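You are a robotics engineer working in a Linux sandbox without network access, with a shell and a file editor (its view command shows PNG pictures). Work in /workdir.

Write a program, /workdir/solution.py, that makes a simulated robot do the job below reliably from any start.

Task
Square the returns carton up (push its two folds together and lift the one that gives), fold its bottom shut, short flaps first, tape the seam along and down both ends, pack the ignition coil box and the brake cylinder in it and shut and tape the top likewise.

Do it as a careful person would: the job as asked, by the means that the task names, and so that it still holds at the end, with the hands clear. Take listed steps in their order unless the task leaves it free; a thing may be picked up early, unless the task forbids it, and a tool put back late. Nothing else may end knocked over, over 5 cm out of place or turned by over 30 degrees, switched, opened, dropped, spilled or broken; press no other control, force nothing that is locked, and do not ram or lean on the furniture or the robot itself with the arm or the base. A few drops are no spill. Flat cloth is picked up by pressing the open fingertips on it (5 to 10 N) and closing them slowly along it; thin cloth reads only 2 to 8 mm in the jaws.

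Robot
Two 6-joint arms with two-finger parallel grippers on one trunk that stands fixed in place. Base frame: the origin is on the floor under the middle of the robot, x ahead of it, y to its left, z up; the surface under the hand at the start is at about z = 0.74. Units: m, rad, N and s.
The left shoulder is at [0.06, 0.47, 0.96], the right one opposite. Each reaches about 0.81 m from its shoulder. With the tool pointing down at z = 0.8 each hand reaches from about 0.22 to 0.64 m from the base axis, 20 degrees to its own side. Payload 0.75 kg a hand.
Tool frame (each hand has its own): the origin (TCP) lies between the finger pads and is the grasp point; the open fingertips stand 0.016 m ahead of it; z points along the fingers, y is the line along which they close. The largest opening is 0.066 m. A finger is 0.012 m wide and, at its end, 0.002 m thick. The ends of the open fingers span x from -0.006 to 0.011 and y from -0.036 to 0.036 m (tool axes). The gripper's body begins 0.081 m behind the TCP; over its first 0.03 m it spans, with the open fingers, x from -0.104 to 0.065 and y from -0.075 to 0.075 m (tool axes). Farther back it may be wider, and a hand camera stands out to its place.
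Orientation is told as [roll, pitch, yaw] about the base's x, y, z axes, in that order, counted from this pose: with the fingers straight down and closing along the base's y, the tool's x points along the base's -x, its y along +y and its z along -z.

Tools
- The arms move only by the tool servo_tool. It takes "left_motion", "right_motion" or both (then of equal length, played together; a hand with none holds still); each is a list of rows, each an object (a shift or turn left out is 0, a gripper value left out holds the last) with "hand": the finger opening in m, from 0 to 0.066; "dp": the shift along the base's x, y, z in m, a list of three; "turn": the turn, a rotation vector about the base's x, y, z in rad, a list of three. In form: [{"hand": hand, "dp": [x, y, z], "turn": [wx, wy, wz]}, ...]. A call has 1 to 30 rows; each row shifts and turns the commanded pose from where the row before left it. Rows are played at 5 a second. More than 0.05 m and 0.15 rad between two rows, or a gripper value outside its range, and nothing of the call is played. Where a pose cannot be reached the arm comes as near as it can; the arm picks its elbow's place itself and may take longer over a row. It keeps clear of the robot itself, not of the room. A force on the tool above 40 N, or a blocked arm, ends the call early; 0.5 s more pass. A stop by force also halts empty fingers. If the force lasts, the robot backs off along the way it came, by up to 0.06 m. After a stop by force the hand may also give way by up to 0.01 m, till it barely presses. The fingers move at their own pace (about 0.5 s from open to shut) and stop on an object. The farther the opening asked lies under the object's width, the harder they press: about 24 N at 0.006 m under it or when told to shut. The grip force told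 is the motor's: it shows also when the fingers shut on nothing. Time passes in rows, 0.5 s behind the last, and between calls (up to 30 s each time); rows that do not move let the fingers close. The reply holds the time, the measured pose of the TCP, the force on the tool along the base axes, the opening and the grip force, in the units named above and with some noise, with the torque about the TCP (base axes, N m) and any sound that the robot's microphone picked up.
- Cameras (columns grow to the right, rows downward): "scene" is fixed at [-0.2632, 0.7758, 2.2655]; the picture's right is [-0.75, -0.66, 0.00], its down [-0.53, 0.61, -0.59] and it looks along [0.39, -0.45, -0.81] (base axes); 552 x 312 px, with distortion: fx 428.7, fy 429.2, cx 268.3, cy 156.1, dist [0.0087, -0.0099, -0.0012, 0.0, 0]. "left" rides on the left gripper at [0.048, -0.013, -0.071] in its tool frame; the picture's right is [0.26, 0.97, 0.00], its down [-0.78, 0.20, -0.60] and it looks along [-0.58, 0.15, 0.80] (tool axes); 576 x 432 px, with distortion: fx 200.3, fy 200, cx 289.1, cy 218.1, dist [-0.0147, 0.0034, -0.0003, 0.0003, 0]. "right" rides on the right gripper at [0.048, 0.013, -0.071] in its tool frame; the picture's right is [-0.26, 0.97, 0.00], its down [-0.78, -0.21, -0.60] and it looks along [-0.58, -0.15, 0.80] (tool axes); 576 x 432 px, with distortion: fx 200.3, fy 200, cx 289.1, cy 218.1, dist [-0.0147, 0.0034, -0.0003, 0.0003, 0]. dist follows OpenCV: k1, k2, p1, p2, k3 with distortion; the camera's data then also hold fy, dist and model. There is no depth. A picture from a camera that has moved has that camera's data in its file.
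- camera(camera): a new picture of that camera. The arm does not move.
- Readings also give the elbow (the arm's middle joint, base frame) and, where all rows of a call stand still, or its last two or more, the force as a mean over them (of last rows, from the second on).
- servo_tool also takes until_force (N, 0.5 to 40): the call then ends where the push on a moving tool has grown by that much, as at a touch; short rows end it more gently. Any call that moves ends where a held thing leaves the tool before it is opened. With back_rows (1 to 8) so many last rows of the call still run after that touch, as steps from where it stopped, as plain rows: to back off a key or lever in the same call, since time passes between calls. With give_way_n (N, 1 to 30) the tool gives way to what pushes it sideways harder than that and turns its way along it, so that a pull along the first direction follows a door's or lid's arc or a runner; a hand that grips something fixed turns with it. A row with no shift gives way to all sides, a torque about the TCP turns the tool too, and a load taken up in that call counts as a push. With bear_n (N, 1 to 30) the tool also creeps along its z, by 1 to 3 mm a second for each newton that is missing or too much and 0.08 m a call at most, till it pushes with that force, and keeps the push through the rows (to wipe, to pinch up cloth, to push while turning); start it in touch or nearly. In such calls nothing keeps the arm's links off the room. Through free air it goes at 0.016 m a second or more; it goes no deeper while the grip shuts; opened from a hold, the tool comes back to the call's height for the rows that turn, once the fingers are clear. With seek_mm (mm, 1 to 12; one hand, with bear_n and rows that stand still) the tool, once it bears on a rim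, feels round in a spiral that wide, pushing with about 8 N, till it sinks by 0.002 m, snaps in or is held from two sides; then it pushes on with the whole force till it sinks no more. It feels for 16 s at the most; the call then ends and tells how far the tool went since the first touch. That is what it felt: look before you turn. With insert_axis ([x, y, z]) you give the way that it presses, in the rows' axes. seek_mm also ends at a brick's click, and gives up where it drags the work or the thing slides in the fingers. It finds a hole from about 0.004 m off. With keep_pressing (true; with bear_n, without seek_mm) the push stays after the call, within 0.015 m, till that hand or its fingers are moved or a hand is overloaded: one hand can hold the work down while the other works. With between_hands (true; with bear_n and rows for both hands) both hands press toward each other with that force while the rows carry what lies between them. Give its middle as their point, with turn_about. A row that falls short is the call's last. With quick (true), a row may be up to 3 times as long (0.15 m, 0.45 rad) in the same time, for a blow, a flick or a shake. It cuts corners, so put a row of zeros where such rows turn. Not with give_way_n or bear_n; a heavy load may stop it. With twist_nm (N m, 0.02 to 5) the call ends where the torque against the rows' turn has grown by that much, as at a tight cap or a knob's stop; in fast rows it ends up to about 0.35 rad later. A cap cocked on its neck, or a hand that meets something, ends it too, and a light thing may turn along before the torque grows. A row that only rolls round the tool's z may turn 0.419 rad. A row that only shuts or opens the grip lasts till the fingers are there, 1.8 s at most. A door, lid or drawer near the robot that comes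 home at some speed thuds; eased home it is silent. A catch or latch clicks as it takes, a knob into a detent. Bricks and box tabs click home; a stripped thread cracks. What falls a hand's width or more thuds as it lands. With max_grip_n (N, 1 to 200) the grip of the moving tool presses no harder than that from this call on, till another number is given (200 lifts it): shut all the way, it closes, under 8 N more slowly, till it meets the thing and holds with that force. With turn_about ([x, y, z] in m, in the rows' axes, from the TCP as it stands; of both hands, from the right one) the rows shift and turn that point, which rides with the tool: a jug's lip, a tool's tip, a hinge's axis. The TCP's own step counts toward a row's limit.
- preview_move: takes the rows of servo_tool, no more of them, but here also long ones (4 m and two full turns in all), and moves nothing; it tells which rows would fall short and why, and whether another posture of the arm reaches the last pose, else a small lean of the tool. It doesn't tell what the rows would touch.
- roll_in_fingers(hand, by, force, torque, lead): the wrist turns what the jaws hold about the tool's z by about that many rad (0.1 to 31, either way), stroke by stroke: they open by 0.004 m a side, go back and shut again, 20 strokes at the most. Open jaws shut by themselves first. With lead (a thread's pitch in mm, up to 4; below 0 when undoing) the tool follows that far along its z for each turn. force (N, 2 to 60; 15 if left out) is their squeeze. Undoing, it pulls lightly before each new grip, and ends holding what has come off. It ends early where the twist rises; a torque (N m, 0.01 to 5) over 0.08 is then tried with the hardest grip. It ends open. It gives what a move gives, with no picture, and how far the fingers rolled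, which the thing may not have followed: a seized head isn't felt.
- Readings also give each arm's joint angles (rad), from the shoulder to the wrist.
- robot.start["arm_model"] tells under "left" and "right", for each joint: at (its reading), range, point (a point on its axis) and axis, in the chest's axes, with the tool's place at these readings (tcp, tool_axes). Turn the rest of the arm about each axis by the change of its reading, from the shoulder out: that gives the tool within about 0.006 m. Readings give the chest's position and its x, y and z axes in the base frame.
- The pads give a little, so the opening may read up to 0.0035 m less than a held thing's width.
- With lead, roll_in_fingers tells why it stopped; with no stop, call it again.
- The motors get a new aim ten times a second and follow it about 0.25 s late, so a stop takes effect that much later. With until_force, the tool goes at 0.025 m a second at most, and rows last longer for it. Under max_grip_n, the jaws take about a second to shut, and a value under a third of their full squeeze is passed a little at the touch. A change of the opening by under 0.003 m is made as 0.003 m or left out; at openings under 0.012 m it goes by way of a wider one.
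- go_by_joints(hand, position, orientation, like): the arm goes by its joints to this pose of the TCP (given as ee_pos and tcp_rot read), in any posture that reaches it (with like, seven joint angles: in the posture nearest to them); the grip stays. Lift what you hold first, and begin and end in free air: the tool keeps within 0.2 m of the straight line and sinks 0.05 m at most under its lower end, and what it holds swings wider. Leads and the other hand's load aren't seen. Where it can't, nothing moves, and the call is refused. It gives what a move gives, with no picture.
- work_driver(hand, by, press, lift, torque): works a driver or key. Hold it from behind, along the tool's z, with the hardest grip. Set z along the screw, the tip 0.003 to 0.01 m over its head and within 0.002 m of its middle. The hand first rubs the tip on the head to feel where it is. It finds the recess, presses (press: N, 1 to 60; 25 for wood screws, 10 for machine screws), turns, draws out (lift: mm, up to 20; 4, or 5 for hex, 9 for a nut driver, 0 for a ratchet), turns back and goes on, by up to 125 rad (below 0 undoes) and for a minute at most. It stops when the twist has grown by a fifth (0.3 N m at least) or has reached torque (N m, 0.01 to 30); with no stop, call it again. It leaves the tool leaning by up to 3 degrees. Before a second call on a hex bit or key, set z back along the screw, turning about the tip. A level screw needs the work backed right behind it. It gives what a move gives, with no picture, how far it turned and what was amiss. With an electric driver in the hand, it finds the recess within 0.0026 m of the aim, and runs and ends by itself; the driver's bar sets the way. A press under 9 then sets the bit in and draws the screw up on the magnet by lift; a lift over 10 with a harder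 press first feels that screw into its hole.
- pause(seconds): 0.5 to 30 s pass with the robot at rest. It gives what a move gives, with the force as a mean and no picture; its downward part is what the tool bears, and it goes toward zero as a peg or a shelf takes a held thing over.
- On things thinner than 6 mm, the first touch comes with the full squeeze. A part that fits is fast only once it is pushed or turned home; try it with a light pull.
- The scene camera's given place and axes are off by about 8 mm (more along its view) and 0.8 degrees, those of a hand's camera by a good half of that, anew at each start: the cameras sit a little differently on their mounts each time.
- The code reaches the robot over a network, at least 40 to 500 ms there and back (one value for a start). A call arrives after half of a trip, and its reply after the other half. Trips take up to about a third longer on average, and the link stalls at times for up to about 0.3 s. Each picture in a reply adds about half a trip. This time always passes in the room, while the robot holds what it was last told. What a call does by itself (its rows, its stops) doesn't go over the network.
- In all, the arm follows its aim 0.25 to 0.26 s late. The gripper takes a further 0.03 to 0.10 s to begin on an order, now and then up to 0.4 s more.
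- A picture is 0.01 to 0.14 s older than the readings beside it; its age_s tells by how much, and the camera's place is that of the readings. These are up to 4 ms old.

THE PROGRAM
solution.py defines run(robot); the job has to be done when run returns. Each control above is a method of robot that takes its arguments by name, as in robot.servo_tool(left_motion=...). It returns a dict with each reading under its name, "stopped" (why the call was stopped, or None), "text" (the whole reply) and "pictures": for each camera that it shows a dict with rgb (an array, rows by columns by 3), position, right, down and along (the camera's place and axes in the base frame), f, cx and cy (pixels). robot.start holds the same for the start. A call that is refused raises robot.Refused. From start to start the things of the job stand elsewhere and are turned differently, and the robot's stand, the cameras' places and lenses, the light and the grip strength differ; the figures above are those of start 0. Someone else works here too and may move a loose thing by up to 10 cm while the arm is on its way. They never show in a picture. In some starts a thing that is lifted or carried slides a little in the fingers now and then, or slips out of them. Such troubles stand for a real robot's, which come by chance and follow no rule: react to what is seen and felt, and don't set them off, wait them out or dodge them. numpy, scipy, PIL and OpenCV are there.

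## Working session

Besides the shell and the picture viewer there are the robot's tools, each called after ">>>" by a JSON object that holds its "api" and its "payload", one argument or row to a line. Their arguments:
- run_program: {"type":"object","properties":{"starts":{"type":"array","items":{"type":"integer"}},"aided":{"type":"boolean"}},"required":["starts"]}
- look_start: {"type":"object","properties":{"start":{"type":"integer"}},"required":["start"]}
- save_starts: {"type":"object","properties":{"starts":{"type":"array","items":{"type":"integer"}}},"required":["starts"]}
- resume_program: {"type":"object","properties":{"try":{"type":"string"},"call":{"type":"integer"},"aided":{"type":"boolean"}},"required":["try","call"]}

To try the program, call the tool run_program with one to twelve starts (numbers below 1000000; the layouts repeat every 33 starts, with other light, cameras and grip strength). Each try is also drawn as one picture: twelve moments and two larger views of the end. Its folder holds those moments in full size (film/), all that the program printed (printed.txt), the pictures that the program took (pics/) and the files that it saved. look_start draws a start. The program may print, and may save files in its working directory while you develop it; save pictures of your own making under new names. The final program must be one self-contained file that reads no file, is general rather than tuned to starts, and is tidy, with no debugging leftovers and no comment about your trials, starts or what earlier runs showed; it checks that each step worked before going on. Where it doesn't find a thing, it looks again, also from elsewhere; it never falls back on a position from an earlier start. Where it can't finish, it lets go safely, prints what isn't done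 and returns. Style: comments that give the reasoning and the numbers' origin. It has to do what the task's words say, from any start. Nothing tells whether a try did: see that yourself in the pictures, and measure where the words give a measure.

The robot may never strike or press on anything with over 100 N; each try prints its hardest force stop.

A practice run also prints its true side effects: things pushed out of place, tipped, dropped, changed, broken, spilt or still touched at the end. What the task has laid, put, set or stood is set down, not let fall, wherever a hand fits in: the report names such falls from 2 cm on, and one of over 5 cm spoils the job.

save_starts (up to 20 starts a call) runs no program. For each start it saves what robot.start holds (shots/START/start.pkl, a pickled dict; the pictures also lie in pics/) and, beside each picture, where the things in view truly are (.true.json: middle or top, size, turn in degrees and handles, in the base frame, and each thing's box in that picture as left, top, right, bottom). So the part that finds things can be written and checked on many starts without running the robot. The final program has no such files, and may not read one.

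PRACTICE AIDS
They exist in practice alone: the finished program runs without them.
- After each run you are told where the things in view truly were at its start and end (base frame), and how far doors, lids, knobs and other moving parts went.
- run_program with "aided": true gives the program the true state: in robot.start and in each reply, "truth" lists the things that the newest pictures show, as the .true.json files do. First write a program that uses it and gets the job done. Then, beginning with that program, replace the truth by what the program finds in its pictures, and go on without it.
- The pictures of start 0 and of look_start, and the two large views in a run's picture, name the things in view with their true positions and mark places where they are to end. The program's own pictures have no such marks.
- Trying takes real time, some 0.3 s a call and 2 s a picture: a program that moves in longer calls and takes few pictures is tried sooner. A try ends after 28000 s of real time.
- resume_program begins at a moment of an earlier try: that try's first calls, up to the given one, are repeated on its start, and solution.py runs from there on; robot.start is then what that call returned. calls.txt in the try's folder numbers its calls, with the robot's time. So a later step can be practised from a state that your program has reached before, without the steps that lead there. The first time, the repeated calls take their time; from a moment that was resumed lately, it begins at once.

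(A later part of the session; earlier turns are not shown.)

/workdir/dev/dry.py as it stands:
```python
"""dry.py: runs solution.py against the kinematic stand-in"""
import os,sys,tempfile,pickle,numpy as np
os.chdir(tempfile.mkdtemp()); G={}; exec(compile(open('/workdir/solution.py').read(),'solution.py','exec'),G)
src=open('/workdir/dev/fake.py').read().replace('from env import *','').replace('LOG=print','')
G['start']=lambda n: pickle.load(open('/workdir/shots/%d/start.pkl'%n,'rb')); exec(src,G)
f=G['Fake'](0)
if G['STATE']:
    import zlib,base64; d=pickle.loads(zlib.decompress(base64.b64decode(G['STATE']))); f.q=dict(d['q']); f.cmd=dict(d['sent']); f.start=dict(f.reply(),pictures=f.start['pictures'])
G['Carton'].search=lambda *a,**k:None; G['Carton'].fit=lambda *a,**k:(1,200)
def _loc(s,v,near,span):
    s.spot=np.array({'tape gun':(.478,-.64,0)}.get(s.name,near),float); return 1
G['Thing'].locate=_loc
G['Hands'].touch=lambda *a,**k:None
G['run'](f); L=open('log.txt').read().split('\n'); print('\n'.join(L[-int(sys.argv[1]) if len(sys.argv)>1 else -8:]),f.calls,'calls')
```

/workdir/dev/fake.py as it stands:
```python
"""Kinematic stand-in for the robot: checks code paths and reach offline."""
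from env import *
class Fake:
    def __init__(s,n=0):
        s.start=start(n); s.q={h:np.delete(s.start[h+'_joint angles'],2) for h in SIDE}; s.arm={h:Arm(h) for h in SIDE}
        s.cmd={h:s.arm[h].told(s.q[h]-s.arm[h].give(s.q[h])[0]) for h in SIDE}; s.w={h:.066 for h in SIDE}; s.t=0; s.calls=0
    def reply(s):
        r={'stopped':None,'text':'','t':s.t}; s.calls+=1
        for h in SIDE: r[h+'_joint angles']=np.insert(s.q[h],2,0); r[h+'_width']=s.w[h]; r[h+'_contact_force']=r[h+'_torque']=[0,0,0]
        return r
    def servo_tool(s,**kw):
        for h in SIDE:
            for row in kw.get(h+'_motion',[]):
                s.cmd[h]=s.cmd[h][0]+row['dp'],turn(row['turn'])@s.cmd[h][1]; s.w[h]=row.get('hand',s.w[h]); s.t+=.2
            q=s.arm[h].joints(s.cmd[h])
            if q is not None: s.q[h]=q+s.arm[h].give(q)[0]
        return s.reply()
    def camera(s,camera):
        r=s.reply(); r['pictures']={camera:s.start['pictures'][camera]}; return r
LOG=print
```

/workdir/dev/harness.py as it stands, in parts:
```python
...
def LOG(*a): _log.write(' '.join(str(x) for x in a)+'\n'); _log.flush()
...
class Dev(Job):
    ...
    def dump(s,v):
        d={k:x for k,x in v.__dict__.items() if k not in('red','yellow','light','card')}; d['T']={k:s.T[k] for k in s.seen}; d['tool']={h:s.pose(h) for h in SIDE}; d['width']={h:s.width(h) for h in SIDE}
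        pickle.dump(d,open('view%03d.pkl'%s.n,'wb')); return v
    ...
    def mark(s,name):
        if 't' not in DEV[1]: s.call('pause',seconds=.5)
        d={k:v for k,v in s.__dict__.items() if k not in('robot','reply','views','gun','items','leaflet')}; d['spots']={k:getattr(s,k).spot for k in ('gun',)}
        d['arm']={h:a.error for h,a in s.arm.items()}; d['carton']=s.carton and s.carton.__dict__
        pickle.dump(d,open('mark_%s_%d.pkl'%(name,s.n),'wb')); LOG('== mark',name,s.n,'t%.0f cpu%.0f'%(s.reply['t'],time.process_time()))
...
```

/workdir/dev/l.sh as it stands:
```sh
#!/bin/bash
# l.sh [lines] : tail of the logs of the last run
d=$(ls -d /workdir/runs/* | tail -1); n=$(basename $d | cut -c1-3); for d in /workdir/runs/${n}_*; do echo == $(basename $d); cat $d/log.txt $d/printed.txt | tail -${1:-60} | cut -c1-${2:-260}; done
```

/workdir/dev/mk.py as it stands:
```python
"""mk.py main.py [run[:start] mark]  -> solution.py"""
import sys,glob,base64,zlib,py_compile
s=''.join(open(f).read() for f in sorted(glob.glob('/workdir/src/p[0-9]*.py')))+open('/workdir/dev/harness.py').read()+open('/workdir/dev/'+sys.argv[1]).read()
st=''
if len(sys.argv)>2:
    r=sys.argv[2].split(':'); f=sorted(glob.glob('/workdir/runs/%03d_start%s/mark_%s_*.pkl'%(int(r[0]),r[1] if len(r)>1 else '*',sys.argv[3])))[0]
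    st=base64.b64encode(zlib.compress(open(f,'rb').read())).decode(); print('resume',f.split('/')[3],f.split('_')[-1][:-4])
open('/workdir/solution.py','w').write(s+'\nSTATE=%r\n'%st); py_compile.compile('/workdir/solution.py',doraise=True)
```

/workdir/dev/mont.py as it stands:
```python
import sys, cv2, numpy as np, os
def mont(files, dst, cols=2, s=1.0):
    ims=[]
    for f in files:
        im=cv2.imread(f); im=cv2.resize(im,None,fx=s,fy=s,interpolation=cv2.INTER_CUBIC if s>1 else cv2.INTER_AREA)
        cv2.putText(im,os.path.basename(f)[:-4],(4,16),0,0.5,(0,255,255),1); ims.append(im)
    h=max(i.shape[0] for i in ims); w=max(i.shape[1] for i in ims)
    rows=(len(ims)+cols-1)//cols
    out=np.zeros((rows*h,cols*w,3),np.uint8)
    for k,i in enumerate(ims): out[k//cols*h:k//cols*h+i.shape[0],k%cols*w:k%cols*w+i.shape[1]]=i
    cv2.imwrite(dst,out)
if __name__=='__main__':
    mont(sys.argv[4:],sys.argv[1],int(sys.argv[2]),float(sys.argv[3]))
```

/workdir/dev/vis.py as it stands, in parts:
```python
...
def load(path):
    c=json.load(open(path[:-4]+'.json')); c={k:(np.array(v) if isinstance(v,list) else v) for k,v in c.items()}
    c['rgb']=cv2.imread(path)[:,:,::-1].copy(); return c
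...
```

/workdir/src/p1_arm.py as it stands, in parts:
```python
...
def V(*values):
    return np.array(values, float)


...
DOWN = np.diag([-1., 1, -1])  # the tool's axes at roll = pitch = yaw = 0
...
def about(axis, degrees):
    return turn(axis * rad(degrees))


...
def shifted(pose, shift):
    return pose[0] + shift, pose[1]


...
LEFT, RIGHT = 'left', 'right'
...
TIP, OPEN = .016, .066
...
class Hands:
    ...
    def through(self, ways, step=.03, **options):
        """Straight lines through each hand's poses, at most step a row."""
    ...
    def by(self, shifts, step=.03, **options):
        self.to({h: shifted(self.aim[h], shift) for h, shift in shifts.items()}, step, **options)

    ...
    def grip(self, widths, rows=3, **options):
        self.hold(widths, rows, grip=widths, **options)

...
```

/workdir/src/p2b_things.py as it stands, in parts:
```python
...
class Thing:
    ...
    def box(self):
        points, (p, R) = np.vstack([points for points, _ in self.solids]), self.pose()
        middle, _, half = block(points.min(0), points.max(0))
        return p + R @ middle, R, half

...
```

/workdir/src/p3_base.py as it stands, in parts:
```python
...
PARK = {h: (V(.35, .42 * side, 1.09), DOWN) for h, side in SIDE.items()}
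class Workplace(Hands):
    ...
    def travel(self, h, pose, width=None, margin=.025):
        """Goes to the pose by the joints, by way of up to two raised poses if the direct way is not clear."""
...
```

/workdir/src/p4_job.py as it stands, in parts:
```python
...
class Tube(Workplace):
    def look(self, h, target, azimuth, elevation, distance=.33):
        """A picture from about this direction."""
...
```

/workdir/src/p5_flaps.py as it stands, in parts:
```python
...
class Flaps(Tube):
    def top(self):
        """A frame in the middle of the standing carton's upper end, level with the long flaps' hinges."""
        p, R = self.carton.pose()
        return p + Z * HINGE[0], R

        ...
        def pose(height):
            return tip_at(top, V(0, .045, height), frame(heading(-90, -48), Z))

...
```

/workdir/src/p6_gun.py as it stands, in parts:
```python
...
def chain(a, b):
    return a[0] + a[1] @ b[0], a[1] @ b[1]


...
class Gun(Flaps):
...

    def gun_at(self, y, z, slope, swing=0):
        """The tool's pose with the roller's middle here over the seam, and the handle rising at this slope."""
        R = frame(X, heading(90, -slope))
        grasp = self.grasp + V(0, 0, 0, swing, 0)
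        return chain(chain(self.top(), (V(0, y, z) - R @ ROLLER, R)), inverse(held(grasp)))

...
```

```bash
cd /workdir/dev; ./l.sh 80 200 | sed 's/ W90.*//'
```

```text
== 080_start0
#260 t516 roll 0.138 -0.04 95 (-3, 0) 2 R(286,14,1112) e0,0,-5 F3,20,1 w22 l(305,-53,876)
   gun  pivot 42.8 swing 0.5 at 2,0,-11 w21.8 | roller 4,136,-43 th 96 lat -0
  NOTE #261 ['heard: rip']
#261 t518 roll 0.136 -0.04 95 (-6, 0) 8 R(284,12,1113) e-2,-1,-4 F-2,-8,-9 w23 l(305,-53,876)
   gun  pivot 42.8 swing 6.4 at 1,1,-11 w23.1 | roller 0,137,-44 th 94 lat -0
#262 t519 roll 0.136 -0.022 94 (-6, 2) 8 R(283,7,1137) e-4,-1,1 F-1,-6,-8 w23 l(305,-53,876)
   gun  pivot 42.9 swing 5.9 at 0,1,-11 w23.1 | roller -1,136,-21 th 94 lat -0
  NOTE #263 ['heard: rip']
#263 t521 roll 0.136 -0.005 92 (-6, 2) 8 R(284,-1,1156) e-4,-1,1 F1,14,-2 w23 l(305,-53,876)
   gun  pivot 42.4 swing 6.2 at 0,2,-11 w23.1 | roller 4,136,-4 th 91 lat -1
#264 t522 roll 0.136 -0.002 88 (-3, 2) 2 R(294,-19,1158) e2,-3,-2 F2,16,2 w22 l(305,-53,876) W89.9 b:l94,r94,f90,b90 t:l0,r0,f0,b1
   gun  pivot 43.7 swing 3.2 at 0,1,-12 w22.1 | roller 5,137,-5 th 87 lat 0
#265 t524 roll 0.133 0.01 85 (-3, 0) 2 R(295,-32,1170) e1,-1,-3 F2,15,3 w22 l(305,-53,876) W89.9 b:l94,r94,f90,b90 t:l0,r0,f0,b1
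   gun  pivot 43.8 swing 2.3 at 0,2,-12 w22.1 | roller 3,131,6 th 85 lat 0
#266 t526 roll 0.122 0.015 80 (-3, -5) 2 R(298,-61,1172) e-2,1,-6 F3,12,4 w22 l(305,-53,876) W89.9 b:l94,r94,f90,b90 t:l0,r0,f0,b1
   gun  pivot 43.7 swing 2.4 at 0,1,-11 w22.1 | roller -2,127,9 th 79 lat 1
  NOTE #267 ['heard: rip']
#267 t528 roll 0.1 0.014 76 (-3, -9) 3 R(300,-94,1170) e-6,5,-6 F2,13,5 w23 l(305,-53,876) W89.9 b:l94,r94,f90,b90 t:l0,r0,f0,b1
   gun  pivot 43.0 swing 5.7 at -1,2,-11 w23.1 | roller -4,126,9 th 71 lat 0
  NOTE #268 ['heard: rip, rip']
#268 t533 roll 0.03 0.014 70 (-3, -9) 3 R(323,-197,1170) e1,-4,-3 F1,5,8 w23 l(304,-53,876) W89.9 b:l94,r94,f90,b90 t:l0,r0,f1,b0
   gun  pivot 42.5 swing 6.4 at -1,2,-9 w23.1 | roller 6,42,14 th 65 lat -1
  NOTE #269 ['heard: rip, rip, rip, rip']
#269 t538 roll -0.04 0.014 62 (-3, -9) 4 R(340,-296,1160) e0,-2,-3 F3,4,8 w23 l(304,-53,876) W89.9 b:l94,r94,f90,b90 t:l0,r0,f1,b0
   gun  pivot 42.7 swing 6.2 at -1,2,-9 w23.1 | roller 3,-29,15 th 58 lat -1
  NOTE #270 ['heard: rip, rip, rip']
#270 t542 roll -0.09 0.014 48 (-3, -8) 6 R(358,-396,1134) e0,-3,-3 F1,2,7 w23 l(304,-53,876) W89.9 b:l94,r94,f90,b90 t:l0,r0,f1,b0
   gun  pivot 42.3 swing 6.1 at -1,2,-8 w23.1 | roller 6,-86,15 th 46 lat -2
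  NOTE #271 ['heard: rip']
#271 t546 roll -0.118 0.014 38 (-3, -6) 7 R(368,-453,1110) e0,-1,-1 F2,2,6 w23 l(304,-53,876) W89.9 b:l94,r94,f90,b90 t:l0,r0,f1,b0
   gun  pivot 42.9 swing 6.3 at -1,3,-8 w23.1 | roller 4,-116,15 th 36 lat -1
#272 t547 roll -0.13 0.012 36 (-3, -2) 2 R(370,-474,1098) e-1,-4,-5 F1,1,-2 w23 l(304,-53,876) W89.9 b:l94,r94,f90,b90 t:l0,r0,f1,b0
   gun  pivot 40.0 swing -4.9 at -4,1,-7 w22.8 | roller 11,-159,-19 th 45 lat -3
#273 t548 roll -0.137 0.003 35 (0, -3) 0 R(372,-481,1086) e-1,-2,-6 F2,1,-2 w22 l(304,-53,876) W89.9 b:l94,r94,f90,b90 t:l0,r0,f1,b0
   gun  pivot 40.1 swing -4.8 at -4,1,-7 w22.4 | roller 9,-154,-23 th 41 lat -3
#274 t550 roll -0.136 -0.012 35 (5, -3) -3 R(370,-477,1070) e-3,2,-7 F1,0,-2 w22 l(304,-53,876) W89.9 b:l94,r94,f90,b90 t:l0,r0,f1,b0
   gun  pivot 40.5 swing -4.9 at -4,1,-8 w22.4 | roller 5,-138,-28 th 37 lat -2
#275 t551 roll -0.136 -0.03 35 (7, -3) -4 R(371,-477,1052) e-2,1,-6 F0,-3,-1 w23 l(304,-53,876) W89.9 b:l94,r94,f90,b90 t:l0,r0,f1,b0
   gun  pivot 40.6 swing -5.1 at -4,1,-7 w22.8 | roller 5,-138,-44 th 37 lat -2
  NOTE #276 ['heard: snap, rip']
#276 t553 roll -0.136 -0.05 35 (7, -3) -4 R(369,-477,1033) e-4,2,-5 F1,-5,1 w23 l(304,-53,876) W89.9 b:l94,r94,f90,b90 t:l0,r0,f1,b0
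   gun  pivot 40.7 swing -5.4 at -4,1,-7 w22.8 | roller 4,-138,-65 th 37 lat -2
#277 t556 roll -0.136 -0.05 50 (6, 0) -4 R(362,-431,1072) e-3,1,-5 F0,-4,-8 w23 l(304,-53,876) W89.9 b:l94,r94,f90,b90 t:l0,r0,f1,b0
   gun  pivot 41.9 swing -6.1 at -3,-1,-8 w22.8 | roller 2,-139,-62 th 52 lat -1
#278 t559 roll -0.138 -0.05 62 (6, 0) -4 R(358,-393,1100) e0,-3,1 F1,-7,-3 w23 l(304,-53,876) W89.9 b:l94,r94,f90,b90 t:l0,r0,f1,b0
   gun  pivot 43.5 swing -5.8 at -4,1,-8 w23.1 | roller 4,-149,-56 th 64 lat -1
#279 t561 roll -0.19 -0.04 62 (0, 0) 0 R(366,-441,1106) e0,0,-3 F-4,2,-8 w23 l(304,-53,876) W89.9 b:l94,r94,f90,b90 t:l0,r0,f1,b0
   gun  pivot 43.9 swing -6.1 at -4,0,-8 w23.1 | roller -3,-212,-54 th 68 lat 1
  NOTE #280 ['heard: snap']
#280 t563 roll -0.22 0.08 70 (0, 0) 0 R(366,-440,1233) e0,-1,-5 F-4,0,-10 w23 l(304,-53,876) W89.9 b:l94,r94,f90,b90 t:l0,r0,f1,b0
   gun  pivot 43.8 swing -5.7 at -4,1,-9 w22.8 | roller -1,-243,67 th 76 lat 1
#281 t565  l(304,-53,876) W89.9 b:l94,r94,f90,b90 t:l0,r0,f1,b0
== mark taped 281 t565 cpu1
```

```bash
cd /workdir/dev; python3 mont.py ../view/a.png 2 1.4 ../runs/080_start0/pics/*left.png
```

```text
(no output)
```

View /workdir/view/a.png

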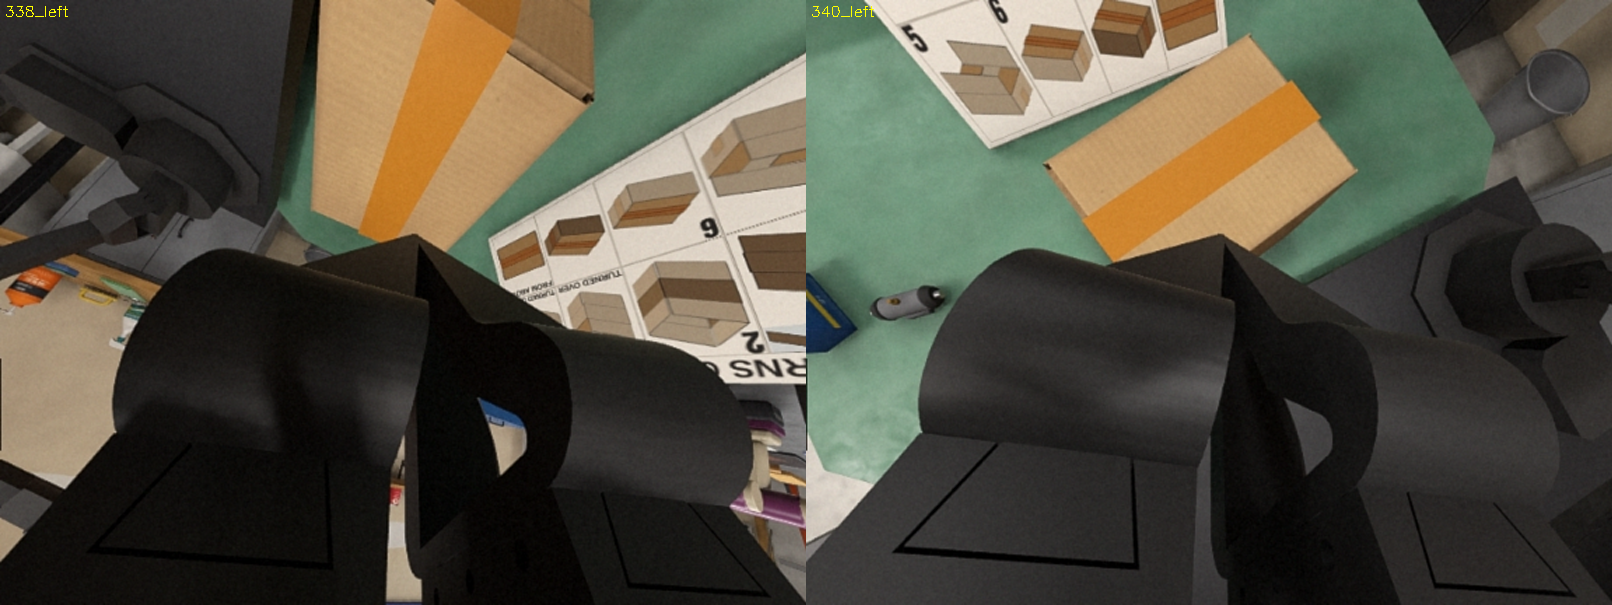

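```bash
cd /workdir; python3 - <<'E'
s=open('src/p6_gun.py').read()
s=s.replace('''
    def gun_at(self''','''
    def put_gun_back(self):
        """Sets the gun's front on the table and lowers the handle behind it, so that it pivots back in the jaws.
        While it stands steeply the front cannot slide forward, so it is drawn back a little."""
        front, way = V(.246, 0, -.028), []
        for slope, back, lean in ((70, .08, self.grasp[0] + 20), (58, .09, 57), (45, .1, 50), (22, .05, 38), (0, 0, 25)):
            R = about(Y, slope)
            way.append(chain(self.gun.pose(), (front - back * X + R @ (.006 * X - front), about(Y, -lean) @ DOWN)))
        self.through({RIGHT: [shifted(way[0], Z * .08), shifted(way[0], Z * .015)]}, .02)
        self.through({RIGHT: way}, .008)
        self.holding.discard(RIGHT)
        self.load[RIGHT], self.nose[RIGHT], self.burden[RIGHT] = np.zeros((0, 4)), Z * TIP, (0 * Z, 0 * Z)
        self.grip({RIGHT: .05}, 4)
        self.by({RIGHT: Z * .09}, .015, free=True)
        self.things[self.gun.name] = self.gun.box()

    def gun_at(self''')
open('src/p6_gun.py','w').write(s)
E
cd dev; cat > m4.py <<'E'
def main(s):
    s.travel(LEFT,PARK[LEFT],0); s.loud=True
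    s.put_gun_back(); s.loud=False; LOG(s.T['red tape gun'])
    s.dump(s.look(RIGHT,s.top()[0]-Y*.12-Z*.03,-90,30,.25)); s.dump(s.look(LEFT,s.top()[0]+Y*.12-Z*.03,90,30,.25)); s.mark('back')
E
python3 mk.py m4.py 80:0 taped; python3 dry.py 60 | grep -v unseen | cut -c1-150 | tail -4
```

```text
resume 080_start0 281
#287 t20  R(488,-643,867) e3,-2,8 F0,0,0 w50 b: t:
{'name': 'red tape gun', 'centre': [0.367, -0.399, 1.143], 'size': [0.307, 0.125, 0.058], 'yaw': 105.0, 'tilt': 91, 'foot_top_z': [0.979, 1.308], 'han
== mark back 291 t26 cpu1
 11 calls
```

>>> {"api": "resume_program", "payload": {
  "try": "080_start0",
  "call": 281,
  "aided": true
}}

```text
start 0: the program ran to its end; ended at 598 s after 11 calls; force stops 0; side effects: none; picture: runs/081_start0/film.png
truly, at the start (base frame, m): returns carton middle [0.352, -0.065, 0.742], turned -90.0 degrees; ignition coil box middle [0.461, 0.373, 0.767], turned -166.0 degrees; returns carton inside top [0.307, -0.065, 0.828], turned -90.0 degrees; brake cylinder middle [0.409, 0.245, 0.763], turned 80.0 degrees; returns carton left wall middle [0.352, -0.03, 0.749], turned to 2.0 degrees (shut 90.0, open 0.0); returns carton left bottom flap middle [0.262, -0.03, 0.749], turned to 0.0 degrees (shut 90.0, open 0.0); returns carton front bottom flap middle [0.258, -0.065, 0.742], turned to 0.0 degrees (shut 90.0, open 0.0); returns carton left top flap middle [0.442, -0.03, 0.749], turned to 0.0 degrees (shut 90.0, open 0.0); returns carton front top flap middle [0.446, -0.065, 0.742], turned to 0.0 degrees (shut 90.0, open 0.0); returns carton back wall middle [0.352, -0.235, 0.752], turned to 178.0 degrees (shut 90.0, open 0.0); returns carton back bottom flap middle [0.258, -0.235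, 0.752], turned to 0.0 degrees (shut 90.0, open 0.0); returns carton back top flap middle [0.446, -0.235, 0.752], turned to 0.0 degrees (shut 90.0, open 0.0); carton leaflet middle [0.682, -0.15, 0.873], turned -90.0 degrees
truly, at the end (base frame, m): returns carton middle [0.24, -0.189, 0.876], turned -80.0 degrees; ignition coil box middle [0.461, 0.373, 0.767], turned -166.0 degrees; returns carton inside top [0.325, -0.173, 0.921], turned -80.0 degrees; brake cylinder middle [0.409, 0.245, 0.763], turned 80.0 degrees; returns carton left wall middle [0.304, -0.053, 0.876], turned to 89.9 degrees (shut 90.0, open 0.0); returns carton right wall middle [0.347, -0.293, 0.876], turned to 89.9 degrees (shut 90.0, open 0.0); returns carton left bottom flap middle [0.311, -0.096, 0.92], turned to 93.7 degrees (shut 90.0, open 0.0); returns carton right bottom flap middle [0.339, -0.251, 0.921], turned to 93.5 degrees (shut 90.0, open 0.0); returns carton left top flap middle [0.304, -0.053, 0.787], turned to 0.0 degrees (shut 90.0, open 0.0); returns carton back bottom flap middle [0.368, -0.166, 0.927], turned to 90.4 degrees (shut 90.0, open 0.0); returns carton right top flap middle [0.346, -0.293, 0.787], turned to -0.0 degrees (shut 90.0, open 0.0); returns carton front bottom flap middle [0.282, -0.181, 0.927], turned to 90.5 degrees (shut 90.0, open 0.0); returns carton back wall middle [0.411, -0.158, 0.876], turned to 90.1 degrees (shut 90.0, open 0.0); returns carton back top flap middle [0.41, -0.158, 0.783], turned to 0.2 degrees (shut 90.0, open 0.0); returns carton front top flap middle [0.24, -0.188, 0.783], turned to 0.8 degrees (shut 90.0, open 0.0); red tape gun middle [0.573, -0.63, 0.769], turned -1.0 degrees
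truly, parts that move: returns carton left wall turns from 90 (shut) to 0 (open) degrees: 2 at the start, 2 to 90 on the way, 89.9 at the end; returns carton left bottom flap turns from 90 (shut) to 0 (open) degrees: 0 at the start, 0 to 93.7 on the way, 93.7 at the end; returns carton front bottom flap turns from 90 (shut) to 0 (open) degrees: 0 at the start, 0 to 90.5 on the way, 90.5 at the end; returns carton left top flap turns from 90 (shut) to 0 (open) degrees: 0 at the start, 0 to 0 on the way, 0 at the end; returns carton front top flap turns from 90 (shut) to 0 (open) degrees: 0 at the start, 0 to 0.8 on the way, 0.8 at the end; returns carton back wall turns from 90 (shut) to 0 (open) degrees: 178 at the start, 90 to 178 on the way, 90.1 at the end; returns carton back bottom flap turns from 90 (shut) to 0 (open) degrees: 0 at the start, 0 to 90.4 on the way, 90.4 at the end; returns carton back top flap turns from 90 (shut) to 0 (open) degrees: 0 at the start, 0 to 0.2 on the way, 0.2 at the end
```

```bash
cd /workdir/dev; ./l.sh 80 200 | sed 's/ W90.*//';  python3 mont.py ../view/a.png 2 1.4 $(ls ../runs/081_start0/pics/*.png | tail -2)
```

```text
== 081_start0
#283 t576  R(590,-642,990) e0,-1,-1 F0,0,-1 w22 b: t:
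#285 t585  R(490,-645,777) e5,-4,8 F-10,5,12 w22 b: t:r0
#286 t587  R(487,-643,768) e2,-2,-1 F-2,1,3 w50 b: t:r0
#287 t589  R(485,-641,857) e-1,0,-2 F0,1,-6 w50 b: t:r0
{'name': 'red tape gun', 'centre': [0.573, -0.63, 0.769], 'size': [0.307, 0.125, 0.058], 'yaw': -1.0, 'tilt': 0, 'foot_top_z': [0.74, 0.798], 'handles': [[0.479, -0.646, 0.769]]}
== mark back 292 t598 cpu1
```

View /workdir/view/a.png

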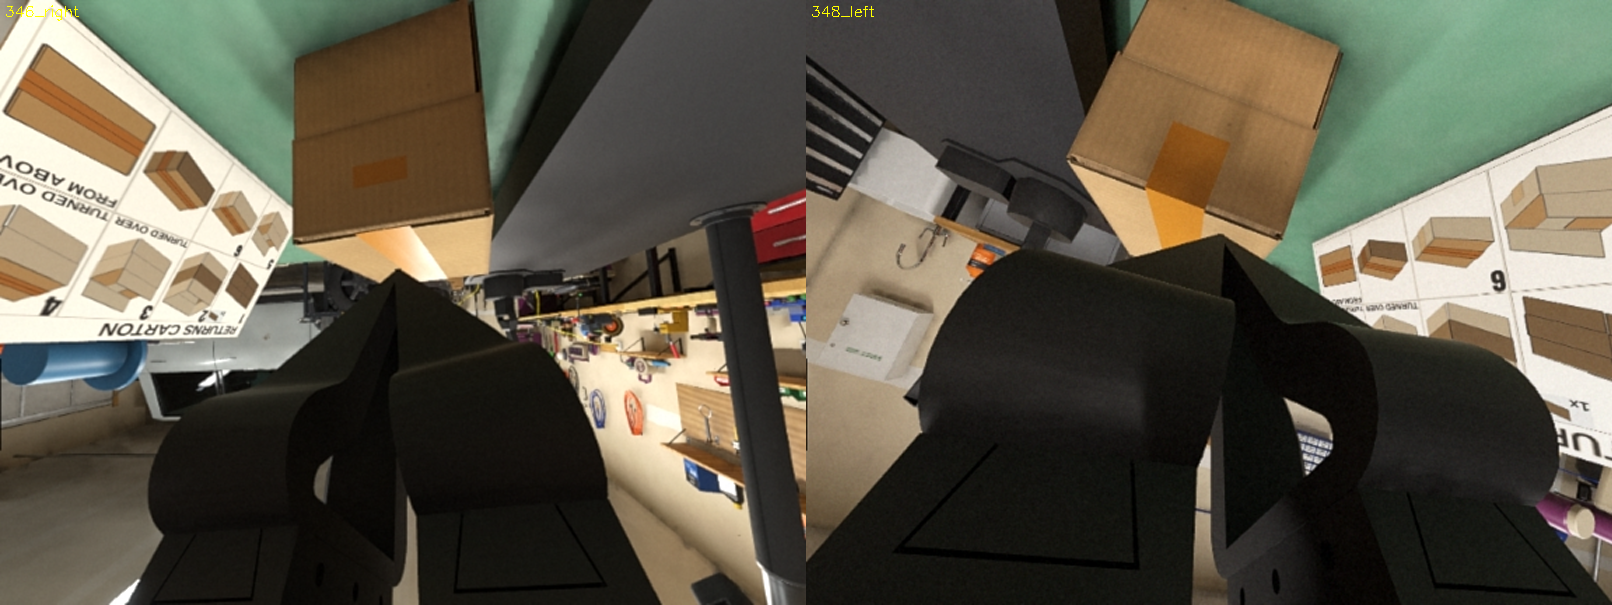

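```bash
cd /workdir; wc -l src/*.py dev/*.py
```

```text
   331 src/p1_arm.py
   258 src/p2_eye.py
    72 src/p2b_things.py
   152 src/p3_base.py
   153 src/p4_job.py
    74 src/p5_flaps.py
    92 src/p6_gun.py
    22 dev/a.py
    96 dev/bot.py
    13 dev/c.py
    51 dev/col.py
    14 dev/crop.py
    33 dev/dbg.py
    14 dev/dry.py
    32 dev/env.py
   129 dev/eye.py
    20 dev/fake.py
    16 dev/gunlib.py
    74 dev/harness.py
    45 dev/kin.py
    62 dev/lib.py
     6 dev/m1.py
    14 dev/m2.py
    11 dev/m3.py
     4 dev/m4.py
     8 dev/mk.py
    96 dev/mo.py
    13 dev/mont.py
    13 dev/pics.py
    33 dev/sq0.py
    47 dev/t1.py
    22 dev/t10.py
    21 dev/t11.py
    15 dev/t12.py
    17 dev/t13.py
    17 dev/t14.py
    17 dev/t15.py
    29 dev/t16.py
    44 dev/t17.py
    21 dev/t18.py
    20 dev/t19.py
     8 dev/t2.py
     9 dev/t20.py
    38 dev/t21.py
    20 dev/t22.py
    12 dev/t23.py
    23 dev/t24.py
    30 dev/t25.py
    22 dev/t26.py
    14 dev/t27.py
    10 dev/t28.py
     9 dev/t29.py
    24 dev/t3.py
    16 dev/t30.py
    22 dev/t31.py
    23 dev/t32.py
    20 dev/t33.py
    30 dev/t4.py
    22 dev/t5.py
    18 dev/t6.py
    22 dev/t7.py
    23 dev/t8.py
    23 dev/t9.py
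     8 dev/up.py
    21 dev/vis.py
  2688 total
```

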